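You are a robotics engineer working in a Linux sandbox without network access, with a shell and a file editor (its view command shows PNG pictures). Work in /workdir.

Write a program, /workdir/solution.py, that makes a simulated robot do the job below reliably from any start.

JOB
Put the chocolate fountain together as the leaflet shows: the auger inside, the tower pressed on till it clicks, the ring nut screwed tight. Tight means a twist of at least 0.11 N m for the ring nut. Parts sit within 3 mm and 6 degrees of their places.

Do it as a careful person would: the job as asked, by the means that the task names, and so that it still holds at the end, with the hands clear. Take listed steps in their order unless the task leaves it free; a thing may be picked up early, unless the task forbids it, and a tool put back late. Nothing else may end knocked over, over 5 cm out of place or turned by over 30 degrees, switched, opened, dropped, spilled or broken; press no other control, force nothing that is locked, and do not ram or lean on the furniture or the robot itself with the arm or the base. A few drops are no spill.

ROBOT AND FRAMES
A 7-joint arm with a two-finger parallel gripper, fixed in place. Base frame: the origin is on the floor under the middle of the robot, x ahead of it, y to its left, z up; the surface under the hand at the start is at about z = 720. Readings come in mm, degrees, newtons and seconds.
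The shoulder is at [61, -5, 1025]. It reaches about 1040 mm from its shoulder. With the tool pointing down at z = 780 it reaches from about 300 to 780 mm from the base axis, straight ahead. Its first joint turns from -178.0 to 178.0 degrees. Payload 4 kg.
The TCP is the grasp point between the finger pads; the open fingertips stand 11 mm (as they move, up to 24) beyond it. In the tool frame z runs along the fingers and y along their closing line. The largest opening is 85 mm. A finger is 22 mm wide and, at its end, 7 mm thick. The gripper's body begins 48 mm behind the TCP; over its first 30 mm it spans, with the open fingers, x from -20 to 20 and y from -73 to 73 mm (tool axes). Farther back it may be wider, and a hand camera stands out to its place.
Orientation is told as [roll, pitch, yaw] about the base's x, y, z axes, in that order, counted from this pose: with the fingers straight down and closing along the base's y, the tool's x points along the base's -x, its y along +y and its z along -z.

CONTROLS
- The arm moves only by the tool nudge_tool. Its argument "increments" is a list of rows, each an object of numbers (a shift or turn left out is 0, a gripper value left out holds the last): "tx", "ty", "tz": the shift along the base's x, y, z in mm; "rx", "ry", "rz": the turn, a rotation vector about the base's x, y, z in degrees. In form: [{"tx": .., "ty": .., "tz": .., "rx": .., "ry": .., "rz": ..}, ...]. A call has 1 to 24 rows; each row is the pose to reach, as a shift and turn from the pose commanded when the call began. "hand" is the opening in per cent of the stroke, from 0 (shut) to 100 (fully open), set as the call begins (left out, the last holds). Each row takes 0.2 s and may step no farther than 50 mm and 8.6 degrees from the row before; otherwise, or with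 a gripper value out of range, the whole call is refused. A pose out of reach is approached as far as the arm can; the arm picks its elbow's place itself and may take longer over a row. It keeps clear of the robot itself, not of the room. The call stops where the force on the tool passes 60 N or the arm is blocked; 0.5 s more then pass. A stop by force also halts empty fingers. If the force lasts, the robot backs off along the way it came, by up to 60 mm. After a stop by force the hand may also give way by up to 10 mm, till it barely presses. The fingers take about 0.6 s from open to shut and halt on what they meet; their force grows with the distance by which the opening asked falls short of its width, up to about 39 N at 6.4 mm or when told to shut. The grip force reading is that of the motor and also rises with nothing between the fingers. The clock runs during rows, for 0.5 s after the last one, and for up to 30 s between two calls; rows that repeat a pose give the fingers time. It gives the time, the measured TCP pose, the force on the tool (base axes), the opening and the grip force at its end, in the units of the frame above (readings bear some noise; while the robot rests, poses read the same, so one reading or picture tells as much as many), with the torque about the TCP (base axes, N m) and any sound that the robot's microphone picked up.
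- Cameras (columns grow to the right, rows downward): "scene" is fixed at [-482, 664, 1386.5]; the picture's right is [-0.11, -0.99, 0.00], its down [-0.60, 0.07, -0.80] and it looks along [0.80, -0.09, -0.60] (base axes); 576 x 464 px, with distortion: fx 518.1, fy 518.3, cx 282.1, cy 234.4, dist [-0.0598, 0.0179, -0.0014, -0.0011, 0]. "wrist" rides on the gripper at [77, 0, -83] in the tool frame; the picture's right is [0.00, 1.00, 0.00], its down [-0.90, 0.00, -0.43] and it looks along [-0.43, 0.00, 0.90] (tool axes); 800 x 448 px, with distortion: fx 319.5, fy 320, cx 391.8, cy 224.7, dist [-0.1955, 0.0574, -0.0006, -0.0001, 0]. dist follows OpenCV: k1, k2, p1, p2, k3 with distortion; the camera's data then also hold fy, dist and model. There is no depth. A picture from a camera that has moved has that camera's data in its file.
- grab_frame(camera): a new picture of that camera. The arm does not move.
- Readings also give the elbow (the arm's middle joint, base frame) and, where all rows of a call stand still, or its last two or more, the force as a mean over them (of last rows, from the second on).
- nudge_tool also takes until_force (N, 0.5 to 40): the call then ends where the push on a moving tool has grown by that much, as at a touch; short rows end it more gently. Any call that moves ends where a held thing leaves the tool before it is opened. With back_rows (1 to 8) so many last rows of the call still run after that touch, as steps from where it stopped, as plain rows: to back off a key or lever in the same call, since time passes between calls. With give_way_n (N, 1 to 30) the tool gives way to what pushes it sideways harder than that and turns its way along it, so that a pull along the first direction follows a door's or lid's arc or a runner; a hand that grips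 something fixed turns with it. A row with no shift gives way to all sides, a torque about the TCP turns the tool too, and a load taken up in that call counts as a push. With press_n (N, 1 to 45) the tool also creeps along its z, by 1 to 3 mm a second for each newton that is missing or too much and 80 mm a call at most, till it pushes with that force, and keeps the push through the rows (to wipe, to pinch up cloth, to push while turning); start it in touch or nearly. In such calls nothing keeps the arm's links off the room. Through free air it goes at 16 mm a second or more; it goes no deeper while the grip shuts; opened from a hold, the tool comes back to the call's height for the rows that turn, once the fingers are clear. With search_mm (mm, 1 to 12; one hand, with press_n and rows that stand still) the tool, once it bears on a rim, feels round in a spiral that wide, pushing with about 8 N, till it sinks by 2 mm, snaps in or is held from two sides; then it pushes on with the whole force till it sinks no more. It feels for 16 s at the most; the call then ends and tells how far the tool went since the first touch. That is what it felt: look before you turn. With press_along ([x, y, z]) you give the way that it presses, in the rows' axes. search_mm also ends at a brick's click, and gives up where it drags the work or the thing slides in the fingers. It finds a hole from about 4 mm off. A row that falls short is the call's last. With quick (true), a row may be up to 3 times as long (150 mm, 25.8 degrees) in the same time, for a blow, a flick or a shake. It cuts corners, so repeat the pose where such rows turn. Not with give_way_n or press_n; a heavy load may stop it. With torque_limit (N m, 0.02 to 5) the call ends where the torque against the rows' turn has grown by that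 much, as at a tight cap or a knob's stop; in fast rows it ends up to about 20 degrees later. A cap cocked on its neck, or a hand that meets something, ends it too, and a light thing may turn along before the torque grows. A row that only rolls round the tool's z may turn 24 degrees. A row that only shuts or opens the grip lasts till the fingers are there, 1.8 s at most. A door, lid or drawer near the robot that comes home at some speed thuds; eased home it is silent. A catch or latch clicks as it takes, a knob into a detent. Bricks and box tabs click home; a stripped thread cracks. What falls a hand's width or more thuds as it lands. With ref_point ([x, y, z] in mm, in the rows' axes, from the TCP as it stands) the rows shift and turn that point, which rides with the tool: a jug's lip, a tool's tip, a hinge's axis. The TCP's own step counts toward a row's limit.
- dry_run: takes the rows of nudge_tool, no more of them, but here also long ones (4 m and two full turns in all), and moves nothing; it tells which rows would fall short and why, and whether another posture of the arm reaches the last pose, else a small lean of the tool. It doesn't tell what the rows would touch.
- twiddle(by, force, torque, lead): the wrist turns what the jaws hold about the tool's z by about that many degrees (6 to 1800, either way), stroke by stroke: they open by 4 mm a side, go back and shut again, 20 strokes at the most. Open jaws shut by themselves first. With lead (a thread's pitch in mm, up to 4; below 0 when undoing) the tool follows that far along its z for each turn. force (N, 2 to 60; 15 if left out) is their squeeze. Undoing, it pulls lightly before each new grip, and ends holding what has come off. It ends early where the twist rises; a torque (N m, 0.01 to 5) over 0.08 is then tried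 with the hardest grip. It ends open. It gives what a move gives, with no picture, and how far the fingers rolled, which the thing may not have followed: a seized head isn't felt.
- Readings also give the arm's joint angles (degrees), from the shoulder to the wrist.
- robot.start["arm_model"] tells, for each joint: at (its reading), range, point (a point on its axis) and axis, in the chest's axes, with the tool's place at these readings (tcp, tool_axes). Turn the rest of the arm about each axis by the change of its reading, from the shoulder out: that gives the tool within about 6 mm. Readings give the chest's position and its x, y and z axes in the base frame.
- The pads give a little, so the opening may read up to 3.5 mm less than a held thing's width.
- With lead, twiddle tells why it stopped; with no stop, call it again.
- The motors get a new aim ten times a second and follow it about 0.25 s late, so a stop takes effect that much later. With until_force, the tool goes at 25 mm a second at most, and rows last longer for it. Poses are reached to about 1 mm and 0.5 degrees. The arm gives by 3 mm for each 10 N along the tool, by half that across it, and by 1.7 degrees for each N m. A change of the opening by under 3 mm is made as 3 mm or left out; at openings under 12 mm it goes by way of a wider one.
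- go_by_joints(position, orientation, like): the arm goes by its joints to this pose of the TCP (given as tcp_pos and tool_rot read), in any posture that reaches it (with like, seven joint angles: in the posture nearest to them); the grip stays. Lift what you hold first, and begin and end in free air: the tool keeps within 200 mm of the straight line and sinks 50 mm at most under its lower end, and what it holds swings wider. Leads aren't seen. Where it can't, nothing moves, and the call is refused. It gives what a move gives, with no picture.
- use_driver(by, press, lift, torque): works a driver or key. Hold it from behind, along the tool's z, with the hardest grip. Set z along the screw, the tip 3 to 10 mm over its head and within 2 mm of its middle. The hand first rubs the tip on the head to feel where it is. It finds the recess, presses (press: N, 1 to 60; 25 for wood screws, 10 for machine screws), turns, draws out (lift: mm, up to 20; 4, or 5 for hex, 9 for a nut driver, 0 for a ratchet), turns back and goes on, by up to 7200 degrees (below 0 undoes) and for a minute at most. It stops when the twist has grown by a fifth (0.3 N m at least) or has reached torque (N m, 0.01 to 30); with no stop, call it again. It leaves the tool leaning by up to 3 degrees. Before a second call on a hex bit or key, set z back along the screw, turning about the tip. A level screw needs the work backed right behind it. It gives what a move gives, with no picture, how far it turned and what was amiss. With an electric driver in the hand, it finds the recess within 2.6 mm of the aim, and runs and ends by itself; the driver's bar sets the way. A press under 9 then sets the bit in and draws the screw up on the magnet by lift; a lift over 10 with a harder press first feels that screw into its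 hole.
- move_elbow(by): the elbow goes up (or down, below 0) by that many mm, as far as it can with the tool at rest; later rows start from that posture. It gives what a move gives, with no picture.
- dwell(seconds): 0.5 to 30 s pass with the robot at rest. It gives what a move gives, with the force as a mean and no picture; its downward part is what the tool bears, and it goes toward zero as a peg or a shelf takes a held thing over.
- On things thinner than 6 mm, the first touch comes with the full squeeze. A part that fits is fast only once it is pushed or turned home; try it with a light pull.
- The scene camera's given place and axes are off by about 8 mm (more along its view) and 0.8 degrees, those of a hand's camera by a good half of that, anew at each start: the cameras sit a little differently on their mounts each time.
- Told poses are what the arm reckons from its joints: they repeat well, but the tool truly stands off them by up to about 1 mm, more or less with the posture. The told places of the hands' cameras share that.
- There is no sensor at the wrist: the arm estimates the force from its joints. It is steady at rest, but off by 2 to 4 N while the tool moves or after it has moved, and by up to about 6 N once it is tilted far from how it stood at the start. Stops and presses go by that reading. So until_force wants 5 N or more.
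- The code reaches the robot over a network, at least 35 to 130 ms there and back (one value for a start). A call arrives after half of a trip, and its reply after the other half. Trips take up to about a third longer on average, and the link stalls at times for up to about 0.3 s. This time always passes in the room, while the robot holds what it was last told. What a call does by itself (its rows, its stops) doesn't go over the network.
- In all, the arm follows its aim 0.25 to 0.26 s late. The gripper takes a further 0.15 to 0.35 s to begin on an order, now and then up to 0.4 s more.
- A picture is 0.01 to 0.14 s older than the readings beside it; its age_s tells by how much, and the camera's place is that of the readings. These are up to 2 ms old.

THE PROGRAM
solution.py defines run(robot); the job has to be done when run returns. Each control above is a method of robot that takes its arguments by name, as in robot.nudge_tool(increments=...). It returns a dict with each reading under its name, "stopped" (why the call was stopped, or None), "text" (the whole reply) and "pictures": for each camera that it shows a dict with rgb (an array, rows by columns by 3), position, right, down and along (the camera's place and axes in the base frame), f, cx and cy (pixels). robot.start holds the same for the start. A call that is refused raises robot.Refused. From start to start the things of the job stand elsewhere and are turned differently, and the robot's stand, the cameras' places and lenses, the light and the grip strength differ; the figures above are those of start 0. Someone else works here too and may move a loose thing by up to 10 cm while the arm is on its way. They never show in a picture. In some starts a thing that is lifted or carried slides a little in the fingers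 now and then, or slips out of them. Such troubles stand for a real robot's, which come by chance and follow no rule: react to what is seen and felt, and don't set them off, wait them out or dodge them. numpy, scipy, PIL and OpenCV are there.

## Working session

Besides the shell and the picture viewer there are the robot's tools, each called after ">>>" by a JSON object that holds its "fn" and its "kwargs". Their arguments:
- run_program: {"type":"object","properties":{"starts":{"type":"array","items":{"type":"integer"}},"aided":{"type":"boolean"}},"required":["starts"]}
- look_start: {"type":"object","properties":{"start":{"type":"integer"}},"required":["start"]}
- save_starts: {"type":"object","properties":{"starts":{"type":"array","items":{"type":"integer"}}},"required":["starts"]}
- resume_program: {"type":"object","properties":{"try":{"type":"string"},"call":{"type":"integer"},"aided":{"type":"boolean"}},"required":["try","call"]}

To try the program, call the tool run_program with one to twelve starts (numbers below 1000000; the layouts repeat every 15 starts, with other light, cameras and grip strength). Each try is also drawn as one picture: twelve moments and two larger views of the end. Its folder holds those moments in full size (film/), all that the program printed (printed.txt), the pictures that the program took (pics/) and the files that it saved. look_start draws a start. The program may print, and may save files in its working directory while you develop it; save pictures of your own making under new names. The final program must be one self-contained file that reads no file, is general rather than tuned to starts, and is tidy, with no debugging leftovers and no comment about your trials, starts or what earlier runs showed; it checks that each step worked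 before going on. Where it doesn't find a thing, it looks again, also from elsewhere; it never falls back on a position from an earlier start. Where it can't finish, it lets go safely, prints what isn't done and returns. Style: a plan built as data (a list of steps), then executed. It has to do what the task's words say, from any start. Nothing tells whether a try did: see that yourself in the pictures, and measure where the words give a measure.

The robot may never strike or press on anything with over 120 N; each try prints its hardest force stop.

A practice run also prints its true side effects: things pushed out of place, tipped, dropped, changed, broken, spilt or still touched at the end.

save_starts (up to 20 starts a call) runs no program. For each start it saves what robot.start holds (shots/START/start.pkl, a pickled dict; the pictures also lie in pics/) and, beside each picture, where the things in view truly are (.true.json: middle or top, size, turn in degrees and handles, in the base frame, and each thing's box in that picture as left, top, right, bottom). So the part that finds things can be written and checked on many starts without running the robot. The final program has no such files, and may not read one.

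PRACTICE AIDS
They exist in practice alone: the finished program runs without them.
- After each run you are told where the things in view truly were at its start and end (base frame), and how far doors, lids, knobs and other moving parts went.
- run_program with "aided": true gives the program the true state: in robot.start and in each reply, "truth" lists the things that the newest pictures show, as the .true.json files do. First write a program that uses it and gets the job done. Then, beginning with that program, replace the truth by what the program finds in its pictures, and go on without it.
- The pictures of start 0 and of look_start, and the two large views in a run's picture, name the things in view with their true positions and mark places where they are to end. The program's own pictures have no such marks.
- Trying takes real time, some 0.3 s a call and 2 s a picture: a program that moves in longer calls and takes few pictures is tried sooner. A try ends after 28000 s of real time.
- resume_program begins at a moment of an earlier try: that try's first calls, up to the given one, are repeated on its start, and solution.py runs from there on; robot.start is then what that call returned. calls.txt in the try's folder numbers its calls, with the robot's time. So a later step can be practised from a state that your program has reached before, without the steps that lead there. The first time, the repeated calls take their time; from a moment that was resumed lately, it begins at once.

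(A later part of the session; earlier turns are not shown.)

```bash
cd /workdir; cat dev/mk.sh; cat dev/ed.py; wc -l dev/src/*.py; diff -r dev/src dev/src_085 && echo same
```

```text
cd /workdir; if [ "$1" = final ]; then cat dev/src/*.py > solution.py; else cat dev/src/*.py dev/rec.py > solution.py; fi; python3 -m py_compile solution.py && wc -l solution.py
import re
def sub(f,a,b):
    s=open(f).read(); assert s.count(a)==1,(f,a,s.count(a)); open(f,'w').write(s.replace(a,b))
def method(f,name,new,indent='    '):
    s=open(f).read(); m=re.search(rf'^{indent}def {name}\(.*?(?=^\n?{indent}(def |# ---|@)|^\n\n\S|\Z)',s,re.S|re.M); assert m,name
    open(f,'w').write(s[:m.start()]+(new.strip('\n')+'\n' if new else '')+s[m.end()+(0 if new else 1):])
def func(f,name,new):
    s=open(f).read(); m=re.search(rf'^def {name}\(.*?(?=^\n\n\S|\Z)',s,re.S|re.M); assert m,name
    open(f,'w').write(s[:m.start()]+(new.strip('\n')+'\n' if new else '')+s[m.end()+(0 if new else 2):])
A,B,C,D,E,F,G,H=[f'/workdir/dev/src/{n}.py' for n in 'a_base b_shapes c_vision d_hand e_arm f_find g_grips h_job'.split()]; R='/workdir/dev/rec.py'
   114 dev/src/a_base.py
   226 dev/src/b_shapes.py
   200 dev/src/c_vision.py
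   199 dev/src/d_hand.py
    93 dev/src/e_arm.py
   234 dev/src/f_find.py
   169 dev/src/g_grips.py
   841 dev/src/h_job.py
  2076 total
same
```

```bash
cd /workdir; cat dev/src/h_job.py
```

```text
# ---------------------------------------------------------------- the job

@dataclass(frozen=True)
class Place:
    """Where a part belongs. Heights are those of its foot over the foot of the base.

    The part is lined up anew at each gate on its way down, and goes no lower than the last. Play is how far it may
    sit off the fountain's axis, leeway how far from its seat it may seem to be when it is there. Slack is for
    fitting it to a picture.
    """
    seat: float
    gates: tuple
    play: float
    leeway: float = 2.4
    slack: tuple = SNUG

    @property
    def rise(self):
        return (self.gates[0] - self.seat) * UP


PLACES = {
    "bowl": Place(52, (92, 65, 50), 0.6),
    "auger": Place(60, (100, 82, 50), 0.7, leeway=7, slack=(1.5, 1.5, 0, 3, 3, 0)),
    "tower": Place(55, (200, 186, 120, 66, 53), 0.1, leeway=3.3),
    "large tier": Place(94, (215, 127, 93), 0.3),
    "medium tier": Place(120, (215, 153, 119), 0.3),
    "small tier": Place(146, (215, 175, 145), 0.3),
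    "crown": Place(181, (218, 205, 180.5), 0.5),
    "ring nut": Place(190, (218, 205, 191), 0.3),
}
NUT_TIGHT_HEIGHT, NUT_WIDTH, NUT_TORQUE, THREAD_PITCH, HALF_STROKE = 184.0, 40.0, 0.2, 2.0, 135.0
LIFT, CARRY_HEIGHT = 35.0 * UP, 45.0
SEARCH_ORDER = ("bowl", "large tier", "medium tier", "small tier", "crown", "ring nut", "auger", "tower")
FEELERS = [np.sqrt(index) * spin(137.5 * index)[:, 0] for index in range(11)]

# Where the wrist camera looks: the spot on the board, the distance, the turn aside and the lean.
OVERVIEW = ((10, 0, 0), 430, 0, 12)
LEAFLET_VIEW = ((300, 0, 90), 420, 0, 45)
FOUNTAIN_VIEW = ((45, 0, 120), 340, 0, 32)
SIDE_VIEWS = (((10, 230, 0), 350, 25, 12), ((50, -250, 0), 350, -25, 12))

# The stages of a search: the pictures that are added, and how they are searched.
SEARCHES = (
    ((OVERVIEW,) + SIDE_VIEWS, find_resting),
    ((((170, 250, 0), 380, -50, 20), ((170, -250, 0), 380, 50, 20), ((-90, 0, 0), 380, 0, 12)), find_resting),
    ((((45, 0, 90), 330, 70, 25), ((45, 0, 90), 330, -70, 25), FOUNTAIN_VIEW), find_leaning),
    (tuple(((50, aside, 0), 380, 0, 12) for aside in (430, 680, -430, -680)), partial(find_resting, span=840)),
)


def is_lying(pose):
    return 30 < pose.tilt < 150


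def parts_before(name):
    return takewhile(lambda other: other != name, PLACES)


class Job:
    """What is known of the table, and the actions that the plan is made of."""

    def __init__(self, robot):
        self.robot, self.arm = robot, Arm(robot)
        self.world, self.mounted, self.fountain_lost = {}, [], False
        self.held, self.grip, self.failed_tools = None, None, []

    # ------------------------------------------------------------ moving

    def check(self, stopped):
        if self.held and (abs(self.arm.gap - self.grip.width) > 4 or "left the tool" in (stopped or "")):
            name, self.held = self.held, None
            raise Trouble(f"the {name} has left the fingers")
        if stopped:
            raise Trouble(f"the arm was stopped: {stopped}")

    def feel(self, goal, pace, force):
        """Moves toward the goal, and tells whether the hand or its load met something on the way."""
        stopped = self.arm.glide(goal, pace, until_force=force)
        self.check(stopped if "left the tool" in (stopped or "") else None)
        return bool(stopped)

    def route_to(self, goal):
        load = self.held and (self.held, self.grip.tool.inverse())
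        return route(self.arm.joints, goal, self.arm.gap, self.world, load)

    def travel(self, *goals):
        """Goes to the first of the goals to which there is a clear way."""
        for goal in goals:
            postures = self.route_to(goal)
            if postures:
                for posture in postures:
                    self.check(self.arm.swing(posture))
                return
        raise Trouble("there is no clear way for the hand")

    def go_to_view(self, spot, distance, aside, lean):
        board = self.world["board"]
        goals = viewpoints(board.outer(np.array(spot, float)), distance, bearing(board.R[:, 0]) + aside, lean)
        self.travel(*islice(goals, 12))

    def look_from(self, viewpoint):
        self.go_to_view(*viewpoint)
        return self.arm.look()

    def look_from_all(self, viewpoints):
        """Pictures from those of the viewpoints that the hand can get to."""
        views = []
        for viewpoint in viewpoints:
            with suppress(Trouble):
                views.append(self.look_from(viewpoint))
        return views

    def on_axis(self, height):
        return self.world["base"].shifted(height * UP)

    def height_of(self, pose):
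        return pose.p[2] - self.world["base"].p[2]

    def held_pose(self):
        return self.arm.tool @ self.grip.tool.inverse()

    def loose_parts(self):
        return [name for name in PLACES if name in self.world and name not in self.mounted]

    def with_load(self, world):
        return {**world, self.held: self.held_pose()} if self.held else world

    # ------------------------------------------------------------ looking

    def survey(self):
        """Finds the board, the leaflet and the parts, and how the wrist camera sits on its mount."""
        board = self.rough_board()
        self.world = {"board": board, "leaflet": board @ Pose([220, 0, 0])}
        self.arm.set_gap(OPEN)
        views = [self.look_from(view) for view in (OVERVIEW, LEAFLET_VIEW) + SIDE_VIEWS]
        over_base = raised(Pose(board.outer(np.array([35, 0, 100])), hand_turn(bearing(board.p - SHOULDER), 0)), 110)
        for twist in (-115, 0, 115):
            self.travel(over_base @ Pose(R=spin(twist)))
            views.append(self.arm.look())
        world = find_fixtures(board, views)
        if not world:
            raise Trouble("the fountain's base is not to be seen")
        world["leaflet"] = find_leaflet(views, world)
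        for name in SEARCH_ORDER:
            pose, share = find_resting(name, views, world)
            if share > FOUND:
                world[name] = pose
        slacks = {"base": FLAT, "board": FLAT, **{name: LOOSE for name in PLACES if name in world}}
        self.world = fit(world, slacks, views, reach=1.5, drift=0.3, remount=True)
        self.arm.mount = views[0].mount
        self.find_missing()

    def rough_board(self):
        board = find_board(View(self.robot.grab_frame(camera="scene")["pictures"]["scene"]))
        for heading in (30, -20, 80, -70):
            if board:
                break
            self.travel(*islice(viewpoints(SHOULDER * [1, 1, 0] + spin(heading) @ [560, 0, BOARD_Z], 520, heading), 5))
            board = find_board(self.arm.look())
        if not board:
            raise Trouble("the kit's board is not to be seen")
        return board

    def find_missing(self):
        """Looks for the parts that are missing, from more and more sides. A doubtful find gets a closer look."""
        views = []
        for more, finder in SEARCHES:
            missing = [name for name in SEARCH_ORDER if name not in self.world]
            views += self.look_from_all(more) if missing else []
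            for name in missing if views else ():
                pose, share = finder(name, views, self.world)
                if 0.3 < share < FOUND + 0.05:
                    spot = self.world["board"].inner(pose.outer(SHAPES[name].middle))
                    closer = self.look_from_all([(spot, 290, aside, 15) for aside in (-45, 45)])
                    pose, share = refined(name, pose, closer or views, self.world)
                    views += closer
                if share > FOUND:
                    self.world[name] = pose

    def take_stock(self):
        """Checks that the loose parts still lie where they did, and finds those that don't."""
        self.go_to_view(*OVERVIEW)
        view = self.arm.look()
        if "bowl" in self.mounted and "tower" not in self.mounted:
            self.check_bowl(view)
        self.place_fountain(view)
        for name in self.loose_parts():
            pose = fit(self.world, {name: (1.5, 1.5, 0.5, 0.5, 0.5, 1)}, [view])[name]
            share, in_view = support(name, pose, [view], self.world)
            if in_view > 0.3 and share < 0.33:
                del self.world[name]
        self.find_missing()

    def check_bowl(self, view):
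        """Till the tower holds the bowl, a falling part can knock it off its seat. It then lies aslant."""
        pose, share = located("bowl", self.world["bowl"], view, self.world, SNUG, 15, leans=6)
        if share > FOUND and pose.tilt > 3:
            self.mounted.remove("bowl")
            self.world["bowl"] = pose
            raise Trouble("the bowl has come off its seat")

    def look_closely(self, name):
        """Corrects a part's pose from a picture taken just before the hand goes for it.

        Its height is left alone where it lies on the level and is seen from above.
        """
        view, pose = self.arm.look(), self.world[name]
        height_slack = 1.5 if self.is_raised(name) or unit(pose.p - view.camera.p)[2] > -0.6 else 0
        self.world[name], share = located(name, pose, view, self.world, (3, 3, height_slack, 2, 2, 3), 9)
        if share < FOUND:
            del self.world[name]
            raise Trouble(f"the {name} is no longer where it was")

    def look_at_fountain(self):
        view = self.arm.look()
        self.place_fountain(view)
        return view

    def place_fountain(self, view):
        """Places the fountain anew by the picture, which also makes up for the arm's own error."""
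        if self.follow_fountain(view, np.zeros(3), GLIMPSED) or self.fountain_in_view(view, self.world) < 0.25:
            return
        shift = self.likely_shift(view, square(4, 0.4), self.with_load(self.world))
        if not self.follow_fountain(view, shift, GLIMPSED):
            self.fountain_lost = True
            raise Trouble("the fountain is not where it was")

    def find_fountain(self):
        """Seeks the fountain round its last place, first from where the hand is."""
        for viewpoint in (None, OVERVIEW) + SIDE_VIEWS:
            view = self.look_from(viewpoint) if viewpoint else self.arm.look()
            shift = self.likely_shift(view, square(130, 2), {})
            there = {name: pose.shifted(shift) for name, pose in self.world.items()}
            if self.fountain_in_view(view, there) > 0.4 and self.follow_fountain(view, shift, FOUND):
                break
        self.fountain_lost = False

    def fountain_in_view(self, view, world):
        return sum(support(name, world[name], [view], self.with_load(world))[1] for name in self.clear_parts())

    def clear_parts(self):
        """The fountain's parts without the pale auger."""
        return [name for name in ["base"] + self.mounted if name != "auger"]

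    def likely_shift(self, view, shifts, world):
        soft = view.softened(1.5)
        scores = sum(scan(name, self.world[name], shifts, [soft], world) * SHAPES[name].radius
                     for name in self.clear_parts())
        return shifts[scores.argmax()]

    def follow_fountain(self, view, shift, least_share):
        """Moves the base and the mounted parts to where the picture shows them, if that is near this shift."""
        names = ["base"] + self.mounted
        world = self.with_load({**self.world, **{name: self.world[name].shifted(shift) for name in names}})
        slacks = {name: np.array([1, 1, 0.3, 1, 1, 0]) * PLACES[name].play for name in self.mounted}
        world = fit(world, {"base": FIXED, **slacks}, [view], reach=4, drift=1.5)
        shares, weights = np.array([support(name, world[name], [view], world) for name in self.clear_parts()]).T
        found = shares @ weights > least_share * weights.sum()
        if found:
            self.world.update({name: self.world[name].shifted(shift - view.drift) for name in names})
        view.place(view.mount, np.zeros(3))
        return found

    def measure_grip(self, view):
        """Finds how the held part sits in the fingers now; it may have slid, or swung about the closing line."""
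        name, tool = self.held, self.arm.tool
        slack = SNUG if abs(self.grip.tool.axis[2]) < 0.7 else PLACES[name].slack
        pose, share = located(name, self.held_pose(), view, self.world, slack, 9, leans=3)
        if share < GLIMPSED and name != "auger":
            pivot, angles = tool.at(fingertip(self.arm.gap) - 8), steps_within(24, np.degrees(2 / SHAPES[name].reach))
            poses = [self.held_pose().turned(turn(angle * tool.R[:, 1]), pivot) for angle in angles]
            shifts = grid(steps_within(15, 1), (0,), steps_within(15, 1)) @ tool.R.T
            guess = best_of(name, poses, shifts, [view.softened(1.5)], self.world)
            pose, share = located(name, guess, view, self.world, slack, 4)
            share -= FOUND - GLIMPSED
        if share >= GLIMPSED:
            self.grip = replace(self.grip, tool=pose.inverse() @ tool)

    def find_on_fountain(self, name, view):
        """The part's pose at its seat or anywhere above it, or None. The pale auger is sought at its seat alone."""
        place, seated = PLACES[name], self.on_axis(PLACES[name].seat)
        if name == "auger":
            pose = fit({**self.world, name: seated}, {name: (0.5, 0.5, 0, 0.5, 0.5, 0)}, [view])[name]
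            return pose if support(name, pose, [view], self.world)[0] > 0.25 else None
        pose, share = located(name, seated, view, self.world, place.slack, 6, leans=3)
        if share < FOUND:
            shifts = grid((-2, 0, 2), (-2, 0, 2), np.arange(-8, place.gates[0] - place.seat))
            guess = best_of(name, leanings(name, seated), shifts, [view.softened(1.5)], self.world)
            caught, caught_share = located(name, guess, view, self.world, place.slack, 4)
            if caught_share > share + 0.08:
                pose, share = caught, caught_share
        return pose if share > 0.38 else None

    def see_on_fountain(self, name):
        """Finds the part on the fountain. From above, one tier shows poorly on another, so the sides are tried too."""
        pose = self.find_on_fountain(name, self.look_at_fountain())
        for aside in (0, 70, -70) if "tier" in name else ():
            if not pose:
                self.go_to_view(BASE_ON_BOARD.at(PLACES[name].seat + 20), 240, aside, 52)
                pose = self.find_on_fountain(name, self.look_at_fountain())
        self.world.pop(name, None)
        if not pose:
            raise Trouble(f"the {name} is not to be seen")
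        self.world[name] = pose

    # ------------------------------------------------------------ taking and leaving

    def way_out(self, name, pose, world):
        """The straight move that frees the part from this pose: upward, or slanting away from the fountain."""
        if self.is_on_axis(pose, 20) and pose.tilt < 30:
            return self.on_axis(max(PLACES[name].gates[0], self.height_of(pose) + 10)).p - pose.p
        skin, ways = pose.outer(SHAPES[name].skin), []
< truncated lines 316-539 >
...       well_held = self.held == name and not self.grip.awkward and not self.failed_tools
        if self.held and not (well_held and self.seat_is_free(name) and self.seat_holds(name)):
            self.shift(self.held)
        if not self.held:
            self.fetch(name)
        if self.held:
            self.insert(name)
            if name == "tower":
                self.press_tower()
            self.release()
            self.see_on_fountain(name)
        if not self.is_seated(name, self.world[name]):
            raise Trouble(f"the {name} does not sit right")
        self.world[name] = self.on_axis(PLACES[name].seat)
        self.mounted.append(name)

    def is_raised(self, name):
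        return self.world[name].outer(SHAPES[name].skin)[:, 2].min() > BOARD_Z + 5

    def lying_on(self, name):
        """The loose parts that have come to lie on this one."""
        return [other for other in self.loose_parts() if other != name and self.is_raised(other)
                and distance_of(self.world[other].outer(SHAPES[other].skin), {name: self.world[name]}) < 4
                and self.world[other].outer(SHAPES[other].middle)[2] > self.world[name].outer(SHAPES[name].middle)[2]]

    def is_on_axis(self, pose, within):
        return np.hypot(*(pose.p - self.world["base"].p)[:2]) < within

    def is_seated(self, name, pose):
        seat, leeway = PLACES[name].seat, PLACES[name].leeway
        return self.is_on_axis(pose, leeway) and abs(self.height_of(pose) - seat) < leeway and pose.tilt < 1.7 * leeway

    def seat_is_free(self, name):
        skin = self.on_axis(PLACES[name].seat).outer(SHAPES[name].skin)
        return distance_of(skin, self.world, [name, "base"] + self.mounted) > 3

    def seat_holds(self, name):
        """The ways in which the hand can set the part on its seat, as it sits in the fingers now."""
        place = PLACES[name]
        ways = holds(name, self.on_axis(place.seat), [self.grip], place.rise, self.world, least_room=0.2)
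        return sorted(ways, key=lambda way: way.cost + 0.02 * np.abs(joints_for(way.tool) - self.arm.joints).max())

    def insert(self, name):
        """Brings the held part over the fountain and lowers it to its seat."""
        place = PLACES[name]
        goals = [way.tool.shifted(place.rise) for way in self.seat_holds(name)[:6]]
        if not goals:
            raise Trouble(f"the {name} has turned in the fingers")
        if place.gates[0] > 150 and not self.is_on_axis(self.held_pose(), 30):
            self.carry_beside(goals[0])
        if name != "bowl" or not self.is_on_axis(self.held_pose(), 20):
            self.travel(*goals)
        for gate, end in zip(place.gates, place.gates[1:]):
            if not self.pass_gate(place, gate, end):
                self.failed_tools.append(self.arm.tool)
                raise Trouble(f"the {name} does not go onto its seat")

    def pass_gate(self, place, gate, end):
        """Takes the held part from a gate to the next. Where it catches, it is lifted and tried a little aside."""
        for feeler in np.multiply(FEELERS, max(place.play, 0.3)):
            self.line_up(gate, feeler)
            touched = self.lower(gate, end, feeler, steer=end != place.gates[-1])
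            height = self.height_of(self.held_pose())
            if not touched or height < place.seat + place.leeway:
                return height > place.seat - place.leeway
            self.check(self.arm.glide(self.arm.tool.shifted((gate + 1 - height) * UP), pace=4))
        return False

    def carry_beside(self, goal):
        """Carries the held part low to a side of the fountain, on its way to the tool pose over it.

        Should it slip, it has not far to fall, and the fountain doesn't throw it toward the table's edge.
        """
        def exposure(postures):
            points = np.array([self.arm.tool.p] + [tool_at(posture).p for posture in postures] + [goal.p])
            return np.linalg.norm(np.diff(points, axis=0), axis=1) @ (points[1:, 2] + points[:-1, 2] - 2 * BOARD_Z)

        board, bulk = self.world["board"], SHAPES["bowl"].radius + SHAPES[self.held].radius
        low = goal.shifted((CARRY_HEIGHT - PLACES[self.held].gates[0]) * UP)
        side = np.copysign(1, board.inner(self.held_pose().p)[1] - board.inner(self.world["base"].p)[1])
        routes = [self.route_to(low.shifted((bulk + room) * board.R @ spin(side * angle)[:, 0]))
                  for room, angle in product((25, 60, 95), (85, 110))]
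        for posture in min(filter(None, routes), key=exposure, default=[]):
            self.check(self.arm.swing(posture))

    def tool_for(self, height, offset):
        """The tool pose, near the present one, that holds the part upright on the fountain's axis at this height."""
        part = self.held_pose()
        return Pose(self.on_axis(height).p + offset, swing(part.axis, UP) @ part.R) @ self.grip.tool

    def line_up(self, height, feeler):
        """Brings the held part over the fountain's axis by sight."""
        for _ in range(3):
            view = self.look_at_fountain()
            self.check(None)
            self.measure_grip(view)
            goal = self.tool_for(height, feeler)
            small = np.linalg.norm(goal.p - self.arm.tool.p) < 4 and angle_between(goal.axis, self.arm.tool.axis) < 2.5
            self.check(self.arm.settle(goal))
            if small:
                break

    def lower(self, start, end, offset, steer):
        """Goes down, and tells whether the part met something. Steered, it is kept on the axis in short legs."""
        legs = int((start - end) / 18) + 1 if steer else 1
        for height in np.linspace(start, end, legs + 1)[1:]:
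            if self.feel(self.tool_for(height, offset), 4 if steer else 2, 7):
                return True
        return False

    def press_tower(self):
        """Pushes down with what the hand holds or stands on, till the tower clicks."""
        for force in (12, 22, 26, 32):
            if not self.arm.tower_clicked:
                self.arm.call("nudge_tool", increments=[{}] * 6, press_n=force, press_along=[0, 0, -1])
        self.arm.ease_off()

    def tips_on_axis(self, axes, height, gap):
        """The tool pose with these axes that has the fingers' ends on the fountain's axis at this height."""
        return Pose(self.on_axis(height + 6).p - (fingertip(gap) - 6) * axes[:, 2], axes)

    def reach_top(self, height, gap):
        """Brings the fingers' ends to this height on the fountain's axis, as upright as they reach there."""
        out = bearing(self.world["base"].p - SHOULDER)
        for lean in (0, 1, 2, 3, 4, 6, 8):
            hovers = [self.tips_on_axis(hand_turn(out, lean + more), 235, gap) for more in (0, 2, 4, 7)]
            in_reach = joints_for(self.tips_on_axis(hand_turn(out, lean), height + 3, gap)) is not None
            if in_reach and any(map(self.route_to, hovers)):
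                self.arm.set_gap(gap)
                self.travel(*hovers)
                self.look_at_fountain()
                tool = self.tips_on_axis(hand_turn(out, lean), height, gap)
                self.check(self.arm.glide(tool, pace=4, until_force=10))
                self.check(self.arm.settle(tool, 0.5))
                return tool
        raise Trouble("the fountain's top is out of reach")

    def keep_tower_clicked(self):
        """Presses the tower home again if it was heard to come loose: on its top, or beside the nut on the crown."""
        if not self.arm.tower_clicked:
            name, gap = ("crown", 46) if "ring nut" in self.mounted else ("tower", 17)
            tool = self.reach_top(PLACES[name].seat + SHAPES[name].height + 6, gap)
            self.arm.glide(tool.shifted(-11 * UP), pace=1.5, until_force=5)
            self.press_tower()
            if name == "crown":
                self.arm.set_gap(gap + 8)
            self.arm.draw_back(backed_off(tool, 30))
        if not self.arm.tower_clicked:
            raise Trouble("the tower does not click")

    def find_nut(self):
        name = "ring nut"
        pose, share = located(name, self.world[name], self.arm.look(), self.world, (2, 2, 1.5, 0, 0, 0), 5, leans=0)
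        if share < GLIMPSED:
            raise Trouble("the ring nut is not at the fingers")
        return pose

    def run_nut_down(self):
        """Spins the ring nut down its thread, till it sinks no more, with the fingers' ends on its top.

        That is easier on the tower than a grip from the sides. What is left undone is made up for by the tightening.
        """
        name, tool = "ring nut", None
        for _ in range(9):
            before = self.height_of(self.world[name])
            if not (tool and self.arm.tower_clicked):
                self.keep_tower_clicked()
                tool = self.reach_top(before + SHAPES[name].height + 4, NUT_WIDTH - 10)
            start = tool @ Pose(R=spin(-HALF_STROKE))
            self.arm.roll_to(start)
            self.check(self.arm.settle(start, 0.7))
            for twist in (0, HALF_STROKE, HALF_STROKE):
                self.check(self.arm.roll_pressed(twist, 5))
            self.arm.draw_back(Pose(tool.p, self.arm.tool.R))
            if self.arm.tower_clicked:
                self.world[name] = self.find_nut()
                if before - 0.7 < self.height_of(self.world[name]) < NUT_TIGHT_HEIGHT + 2:
                    break

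    def centre_on_nut(self, tool):
        """Centres the open fingers on the ring nut and returns its height.

        Two pictures from opposite sides cancel the camera's own error. The fingers end up closing across the tool's
        lean, so that their pads stand upright like the nut's sides.
        """
        places = []
        for twist in (85, -85):
            self.arm.roll_to(tool @ Pose(R=spin(twist)))
            places.append(self.find_nut().p)
        self.world["ring nut"] = nut = Pose(np.mean(places, axis=0))
        centred = Pose(nut.at(15) - (fingertip(NUT_WIDTH) - 5) * tool.axis, tool.R)
        self.arm.draw_back(centred)
        self.check(self.arm.settle(centred, 0.3))
        return self.height_of(nut)

    def tighten_nut(self):
        """Screws the ring nut down till the twist has risen, and checks that it sits low enough for that.

        A push aside unclicks the tower, so the fingers are centred and shut gently. A loose tower still lets the
        nut run down, but turns with it at the end.
        """
        self.keep_tower_clicked()
        tool, stopped = self.reach_top(NUT_TIGHT_HEIGHT + 15, NUT_WIDTH + 10), ""
        for _ in range(10):
            left = self.centre_on_nut(tool) - NUT_TIGHT_HEIGHT
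            if "torque" in stopped or (left < 0.4 and not self.arm.tower_clicked):
                break
            for gap in (NUT_WIDTH + 3, NUT_WIDTH - 0.4):
                self.arm.set_gap(gap)
            angle = float(np.clip(left / THREAD_PITCH * 360 + 120, 60, 300))
            stopped = self.arm.call("twiddle", by=angle, force=2, torque=NUT_TORQUE, lead=THREAD_PITCH) or ""
            if self.arm.gap < NUT_WIDTH + 8:
                self.arm.set_gap(NUT_WIDTH + 12)
        self.arm.draw_back(backed_off(self.arm.tool, 30))
        if not self.arm.tower_clicked:
            raise Trouble("the tower has come loose")
        if "torque" not in stopped or left > 1:
            raise Trouble("the ring nut is not tight yet")

    def withdraw(self):
        """Takes the hand clear, and checks that everything is still in its place."""
        self.keep_tower_clicked()
        self.go_to_view(*FOUNTAIN_VIEW)
        view = self.look_at_fountain()
        for name in self.mounted:
            pose = fit(self.world, {name: (1, 1, 1, 1, 1, 1)}, [view])[name]
            share, in_view = support(name, pose, [view], self.world)
            if in_view > 0.3 and share < 0.15:
                raise Trouble(f"the {name} is not in its place")

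    # ------------------------------------------------------------ when something has gone wrong

    def back_out(self):
        """Gets the hand into free air, with the part if it holds one, and finds the fountain if that has been moved."""
        if self.held:
            self.feel(self.arm.tool.shifted(self.way_out(self.held, self.held_pose(), self.world)), 5, 15)
        else:
            self.arm.set_gap(self.arm.gap + 12)
            if clearance(self.arm.tool, self.arm.gap, self.world) < 40:
                self.arm.glide(backed_off(self.arm.tool, 45), pace=5, until_force=15)
        if self.fountain_lost:
            self.find_fountain()

    def give_up(self):
        """Puts down what the hand holds and takes the hand clear, as far as that can be done."""
        for poses in rests(self.held) if self.held else ():
            for pose in self.spare_places(self.held, poses, [self.world]) if self.held else ():
                ways = self.held and holds(self.held, pose, [self.grip], LIFT, self.world)
                if ways:
                    with suppress(Trouble):
                        self.put_down(ways[0].tool)
        with suppress(Trouble):
            if "board" in self.world and not self.held:
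                self.go_to_view(*OVERVIEW)


@dataclass(frozen=True)
class Step:
    aim: str
    action: object
    arguments: tuple = ()
    attempts: int = 3


PLAN = [
    Step("find the kit", Job.survey, attempts=4),
    Step("make room round the base", Job.make_room, attempts=4),
    Step("put the bowl on the base", Job.mount, ("bowl",), 7),
    Step("stand the auger on the shaft", Job.mount, ("auger",), 7),
    Step("press the tower on over the auger", Job.mount, ("tower",), 7),
    Step("make sure that the tower has clicked", Job.keep_tower_clicked),
    Step("slide the large tier down the tower", Job.mount, ("large tier",), 7),
    Step("slide the medium tier down the tower", Job.mount, ("medium tier",), 7),
    Step("slide the small tier down the tower", Job.mount, ("small tier",), 7),
    Step("put the crown on", Job.mount, ("crown",), 7),
    Step("make sure that the tower is still clicked", Job.keep_tower_clicked),
    Step("set the ring nut on its thread", Job.mount, ("ring nut",), 7),
    Step("run the ring nut down", Job.run_nut_down, attempts=5),
    Step("screw the ring nut tight", Job.tighten_nut, attempts=14),
    Step("check the fountain with the hand clear", Job.withdraw, attempts=2),
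]


def carry_out(job, step):
    for _ in range(step.attempts):
        try:
            step.action(job, *step.arguments)
            return True
        except Trouble as trouble:
            print(f"{step.aim}: {trouble}")
            with suppress(Trouble):
                job.back_out()
    return False


def run(robot):
    job = Job(robot)
    for index, step in enumerate(PLAN):
        if not carry_out(job, step):
            job.give_up()
            print("Not done: " + "; ".join(later.aim for later in PLAN[index:]) + ".")
            return
    print("The fountain is put together.")
```

```bash
cd /workdir; ls runs/087_start11 runs/087_start9; grep -n "twiddle" runs/087_start11/log.txt | head -30 | cut -c1-420; echo; grep -n -i "crack" runs/087_start11/log.txt | head; cat dev/src/e_arm.py
```

```text
runs/087_start11:
calls.txt
film
film.png
log.txt
pics
printed.txt
snaps.pkl
solution.py

runs/087_start9:
calls.txt
film
film.png
log.txt
pics
printed.txt
snaps.pkl
solution.py
178:[902 p120 1554s] twiddle heard None |  [356.8, 526.7, 944.8] [-0.2, -1.5, -0.7] 58.0 300.0
182:[919 p122 1586s] twiddle heard None |  [355.3, 526.2, 942.6] [-1.6, -1.6, -1.0] 58.0 60.0
186:[936 p124 1616s] twiddle heard None |  [356.2, 526.8, 943.6] [0.6, -0.9, -1.3] 58.0 60.0
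190:[953 p126 1646s] twiddle heard None |  [356.9, 526.7, 942.4] [-0.8, -1.5, -0.8] 58.0 60.0
194:[966 p128 1672s] twiddle heard None |  [357.1, 526.9, 942.5] [-0.3, -2.3, -0.7] 58.0 60.0
198:[979 p130 1699s] twiddle heard None |  [356.6, 526.7, 942.3] [-0.6, -0.1, -0.3] 58.0 60.0
202:[992 p132 1726s] twiddle heard None |  [356.9, 527.1, 943.0] [-0.8, -0.4, -2.5] 58.0 60.0
206:[1009 p134 1764s] twiddle heard None |  [357.2, 527.4, 943.3] [-1.2, -2.0, -1.0] 58.3 60.0
210:[1026 p136 1793s] twiddle heard None |  [355.8, 526.5, 943.0] [-0.1, -1.4, -0.5] 58.3 60.0
214:[1043 p138 1823s] twiddle heard None |  [356.3, 525.9, 942.4] [-1.1, -1.7, -0.5] 58.0 60.0
219:[1073 p141 1872s] twiddle heard None |  [356.3, 526.4, 942.8] [-1.0, -1.5, -0.1] 58.0 72.0
223:[1090 p143 1902s] twiddle heard None |  [356.0, 526.6, 942.8] [-0.3, -2.2, -0.7] 59.9 72.0
227:[1105 p145 1931s] twiddle heard None |  [355.5, 526.7, 942.5] [0.1, -1.3, -2.5] 58.3 67.0
231:[1122 p147 1961s] twiddle heard None |  [356.2, 527.3, 942.8] [-0.7, -0.5, -1.4] 58.0 60.0
235:[1137 p149 1989s] twiddle heard None |  [355.7, 526.4, 942.7] [0.1, -2.4, -0.9] 58.0 60.0
239:[1152 p151 2017s] twiddle heard None |  [356.5, 526.7, 942.9] [-1.9, -2.2, -2.4] 58.0 60.0
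243:[1169 p153 2048s] twiddle heard None |  [355.7, 526.9, 942.3] [-0.9, -2.3, -1.6] 58.0 60.0
247:[1186 p155 2078s] twiddle heard None |  [356.2, 527.1, 943.2] [-0.9, -2.1, -2.0] 58.0 60.0
251:[1203 p157 2107s] twiddle heard None |  [356.4, 527.1, 942.1] [-1.8, -1.4, -1.5] 58.0 60.0
255:[1215 p159 2133s] twiddle heard None |  [356.9, 526.0, 942.4] [0.4, -2.1, -0.6] 58.0 60.0
260:[1240 p162 2178s] twiddle heard None |  [356.9, 526.4, 943.0] [-1.9, -1.4, -1.5] 58.0 60.0
264:[1257 p164 2208s] twiddle heard None |  [357.0, 526.7, 942.6] [-0.5, -1.5, -2.4] 58.0 60.0
268:[1274 p166 2237s] twiddle heard None |  [356.5, 527.2, 942.0] [-1.1, -3.3, -1.9] 58.0 60.0
272:[1291 p168 2267s] twiddle heard None |  [356.2, 527.4, 942.9] [-0.8, -2.2, -2.3] 58.0 60.0
276:[1308 p170 2297s] twiddle heard None |  [355.0, 526.3, 942.3] [-1.1, -1.6, -0.8] 58.0 60.0
280:[1325 p172 2327s] twiddle heard None |  [356.0, 526.5, 942.0] [-0.9, -2.1, -2.4] 58.0 60.0
284:[1342 p174 2357s] twiddle heard None |  [356.3, 526.6, 943.0] [-0.6, -2.1, -2.1] 58.0 60.0
288:[1359 p176 2386s] twiddle heard None |  [356.3, 526.3, 943.1] [-1.8, -0.9, -0.7] 58.0 60.0
292:[1376 p178 2416s] twiddle heard None |  [356.2, 526.2, 941.5] [-1.8, -1.7, -2.7] 58.0 60.0
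296:[1393 p180 2444s] twiddle heard pop | it has come off its thread and is still held [356.1, 526.2, 943.5] [-1.8, -2.3, -1.5] 38.9 60.0



# ---------------------------------------------------------------- the robot's controls

class Arm:
    """The robot's controls, with their latest readings."""

    def __init__(self, robot):
        self.robot, self.mount, self.tower_clicked = robot, Pose(), False
        self._read(robot.start)

    def _read(self, reply):
        axes = Rotation.from_euler("xyz", reply["tool_rot"], degrees=True).as_matrix() @ TOOL_DOWN
        self.tool, self.joints = Pose(reply["tcp_pos"], axes), np.array(reply["joint angles"], float)
        self.gap, self.force = float(reply["finger_gap"]), np.array(reply["ft_force"], float)
        for sound in re.findall("snap|pop", str(reply.get("heard"))):
            self.tower_clicked = sound == "snap"

    def call(self, control, **arguments):
        """Runs a control and returns why it stopped, if it did."""
        try:
            reply = getattr(self.robot, control)(**arguments)
        except self.robot.Refused as refusal:
            raise Trouble(f"{control} was refused: {refusal}")
        self._read(reply)
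        return reply["stopped"]

    def look(self):
        """A wrist picture, taken at rest."""
        self.call("dwell", seconds=0.5)
        covers = [(block, self.tool) for block in fingers(round(self.gap), 2.0) + [PALM]]
        return View(self.robot.grab_frame(camera="wrist")["pictures"]["wrist"], self.mount, covers)

    def set_gap(self, gap):
        return self.call("nudge_tool", increments=[{}] * 4, hand=float(np.clip(gap / OPEN, 0, 1) * 100))

    def glide(self, goal, pace=15.0, turn_pace=4.0, **options):
        """A straight move of so many mm and degrees a row."""
        change = np.r_[goal.p - self.tool.p, turn_of(goal.R @ self.tool.R.T)]
        count = min(int(max(np.linalg.norm(change[:3]) / pace, np.linalg.norm(change[3:]) / turn_pace)) + 1, 24)
        rows = [dict(zip(("tx", "ty", "tz", "rx", "ry", "rz"), map(float, change * (row + 1) / count)))
                for row in range(count)]
        return self.call("nudge_tool", increments=rows, **options)

    def settle(self, goal, tolerance=0.35):
        """Nudges the tool until it stands at the goal; friction in the joints leaves it a little off after a move."""
        for _ in range(5):
            miss = goal.p - self.tool.p
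            if np.linalg.norm(miss * [1, 1, 0.4]) < tolerance and angle_from(goal, self.tool) < 0.4:
                break
            stopped = self.glide(goal, pace=6)
            if stopped:
                return stopped
        return None

    def ease_off(self):
        """Takes back the push that the tool still exerts downward."""
        for _ in range(4):
            if self.force[2] > 6:
                self.glide(self.tool.shifted(0.3 * self.force[2] * UP), pace=2)

    def draw_back(self, goal, pace=4.0):
        """Takes the empty hand to the goal. It goes on after the stops that come where the fingers leave something."""
        for _ in range(5):
            if "left the tool" not in (self.glide(goal, pace, turn_pace=8) or ""):
                break

    def roll_to(self, goal):
        """Turns the empty hand about its own axis, by way of the middle of the last joint's range."""
        self.draw_back(Pose(goal.p, self.tool.R @ spin(self.joints[6])))
        self.draw_back(goal)

    def roll_pressed(self, angle, force):
        """Turns the hand about its own axis while it pushes along it."""
        rows = [dict(zip(("rx", "ry", "rz"), map(float, part * self.tool.axis))) for part in np.linspace(0, angle, 10)]
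        return self.call("nudge_tool", increments=rows[1:], press_n=force)

    def swing(self, posture):
        """A move by the joints, in legs that are short enough to keep to the straight way between the postures.

        Where such a move is refused, the tool is led along the same way.
        """
        stopped = None
        for joints in postures_between(self.joints, posture, 110):
            tool = tool_at(joints)
            angles = Rotation.from_matrix(tool.R @ TOOL_DOWN).as_euler("xyz", degrees=True)
            try:
                stopped = stopped or self.call("go_by_joints", position=tool.p.tolist(), orientation=angles.tolist(),
                                               like=joints.tolist())
            except Trouble:
                for between in postures_between(self.joints, joints, 10):
                    stopped = stopped or self.glide(tool_at(between))
        return stopped
```

```bash
cd /workdir; cat dev/rec.py
```

```text
# ---- practice recorder
import pickle as _pickle, traceback as _tb, time as _time
np.set_printoptions(suppress=True, precision=1, linewidth=200)
_LOG, _SNAPS, _TRUTH = [], [], {}
_NAMES = {'fountain base': 'base', 'fountain bowl': 'bowl', 'fountain tower': 'tower', 'chocolate fountain kit board': 'board', 'chocolate fountain leaflet': 'leaflet'}
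def _say(*a): _LOG.append(f'[{len(_R.log) - 1} p{len(_SNAPS) - 1} {_R.t:.0f}s] ' + ' '.join(str(x) for x in a))
def _lean(rep): return {k: rep[k] for k in rep.keys() if k not in ('pictures', 'arm_model')}
class _Rec:
    def __init__(s, robot):
        s._r = robot; s.start = robot.start; s.Refused = robot.Refused; s.log = [('start', {}, _lean(robot.start))]; s.t = 0
    def __getattr__(s, name):
        def f(**kw):
            try: rep = getattr(s._r, name)(**kw)
            except s.Refused as e:
                s.log.append((name, kw, str(e))); _say('REFUSED', name, e); raise
            s.log.append((name, kw, _lean(rep))); s.t = rep.get('time', s.t)
            if name == 'grab_frame':
                _TRUTH.clear(); _TRUTH.update({_NAMES.get(t['name'], t['name']): t for t in rep.get('truth') or []})
                j = _JOB[0]; P = lambda p: (p.p, p.R)
                _SNAPS.append(dict(i=len(s.log) - 1, cam=kw['camera'], world={n: P(p) for n, p in j.world.items()}, held=j.held, mounted=list(j.mounted),
                                   grip=j.grip and (P(j.grip.tool), j.grip.width, j.grip.opening, j.grip.cost), mount=P(j.arm.mount), tool=P(j.arm.tool), gap=j.arm.gap, joints=j.arm.joints, truth=dict(_TRUTH)))
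            if rep.get('heard') or rep.get('stopped') or name == 'twiddle':
                _say(name, 'heard', rep.get('heard'), '|', (rep.get('stopped') or '').replace('the force on the tool changed by as much as was asked', 'TOUCH').split('; the commanded')[0][:110], rep.get('tcp_pos'), rep.get('ft_force'), rep.get('finger_gap'), rep.get('fingers rolled', ''))
            return rep
        return f
_JOB = []
def _wrap(name, after=None, before=None):
    f = getattr(Job, name)
    def g(self, *a, **k):
        b = before(self, *a) if before else None
        r = f(self, *a, **k)
        if after: after(self, r, b, *a)
        return r
    setattr(Job, name, g)
def _d(a, b): return f'{a.p - b.p} {angle_between(a.axis, b.axis):.1f}deg'
def _sh(n, s): return '%.2f' % support(n, s.world[n], [_V[0]], s.world)[0]
_V = [None]; _look = Arm.look
def _lk(s): _V[0] = _look(s); return _V[0]
Arm.look = _lk
def _err(n, p): return f"ERR {p.outer(SHAPES[n].middle) - _TRUTH[n]['centre']} tilt {p.tilt:.0f}/{_TRUTH[n]['tilt']}" if n in _TRUTH and p else ''
_wrap('__init__', before=lambda s, r: _JOB.insert(0, s))
_wrap('take', before=lambda s, n, h: _say('TAKE', n, 'cost %.0f' % h.cost, 'lean %.0f' % angle_between(h.tool.axis, -UP), 'open', h.grip.opening, joints_for(h.tool).round()), after=lambda s, r, b, n, h: _say('  gap', s.grip.width))
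_wrap('look_closely', before=lambda s, n: s.world[n], after=lambda s, r, b, n: _say('  close look', _sh(n, s), _d(s.world[n], b), _err(n, s.world[n])))
def _mg(s, r, b, v):
    t = s.arm.tool.shifted(v.drift); p = t @ s.grip.tool.inverse()
    _say('  grip', _d(s.grip.tool.inverse(), b.inverse()), 'sup %.2f' % support(s.held, p, [v], s.world)[0], 'at', p.p - s.world['base'].p, 'tilt %.1f' % p.tilt, _err(s.held, p))
_wrap('measure_grip', before=lambda s, v: s.grip.tool, after=_mg)
def _at(s): p = s.arm.tool @ s.grip.tool.inverse(); return p.p - s.world['base'].p
_low = Job.lower
def _lower(s, a, e, o, *m, **k):
    b = _at(s) - o; r = _low(s, a, e, o, *m, **k); _say('  lower', b, '->', _at(s) - o, 'F', s.arm.force); return r
Job.lower = _lower
_wrap('find_on_fountain', after=lambda s, r, b, n, v: _say('  SEAT', n, r and (_d(r, s.on_axis(PLACES[n].seat)), '%.2f' % support(n, r, [v], s.world)[0]), _err(n, r), _err('base', s.world['base'])))
_wrap('centre_on_nut', after=lambda s, r, b, t: _say('  NUT h %.1f' % r, s.world['ring nut'].p - s.world['base'].p, 'tool', s.arm.tool.inner(s.world['ring nut'].at(15)), 'J7 %.0f' % s.arm.joints[6], _err('ring nut', s.world['ring nut'])))
_wrap('find_nut', after=lambda s, r, b: _say('  nut at', r.p - s.world['base'].p, 'lean %.1f' % angle_between(s.arm.tool.axis, -UP), 'J', s.arm.joints, _err('ring nut', r)))
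_wrap('put_down', before=lambda s, t: _say('PUT DOWN', s.held, t.p))
_wrap('find_missing', before=lambda s: [n for n in PLACES if n not in s.world], after=lambda s, r, b: b and _say('SEARCHED', {n: n in s.world and (s.world[n].outer(SHAPES[n].middle).round().tolist(), round(s.world[n].tilt)) for n in b}))
_run = run; _print = print
def print(*a): _print(*a); _say('>>>', *a)
def run(robot):
    global _R
    _R = _Rec(robot); t0 = _time.process_time()
    try: _run(_R)
    except Exception: print(_tb.format_exc())
    finally:
        _say('CPU %.0f s' % (_time.process_time() - t0))
        open('log.txt', 'w').write('\n'.join(_LOG) + '\n')
        _pickle.dump((_R.log, _SNAPS), open('snaps.pkl', 'wb'))
```

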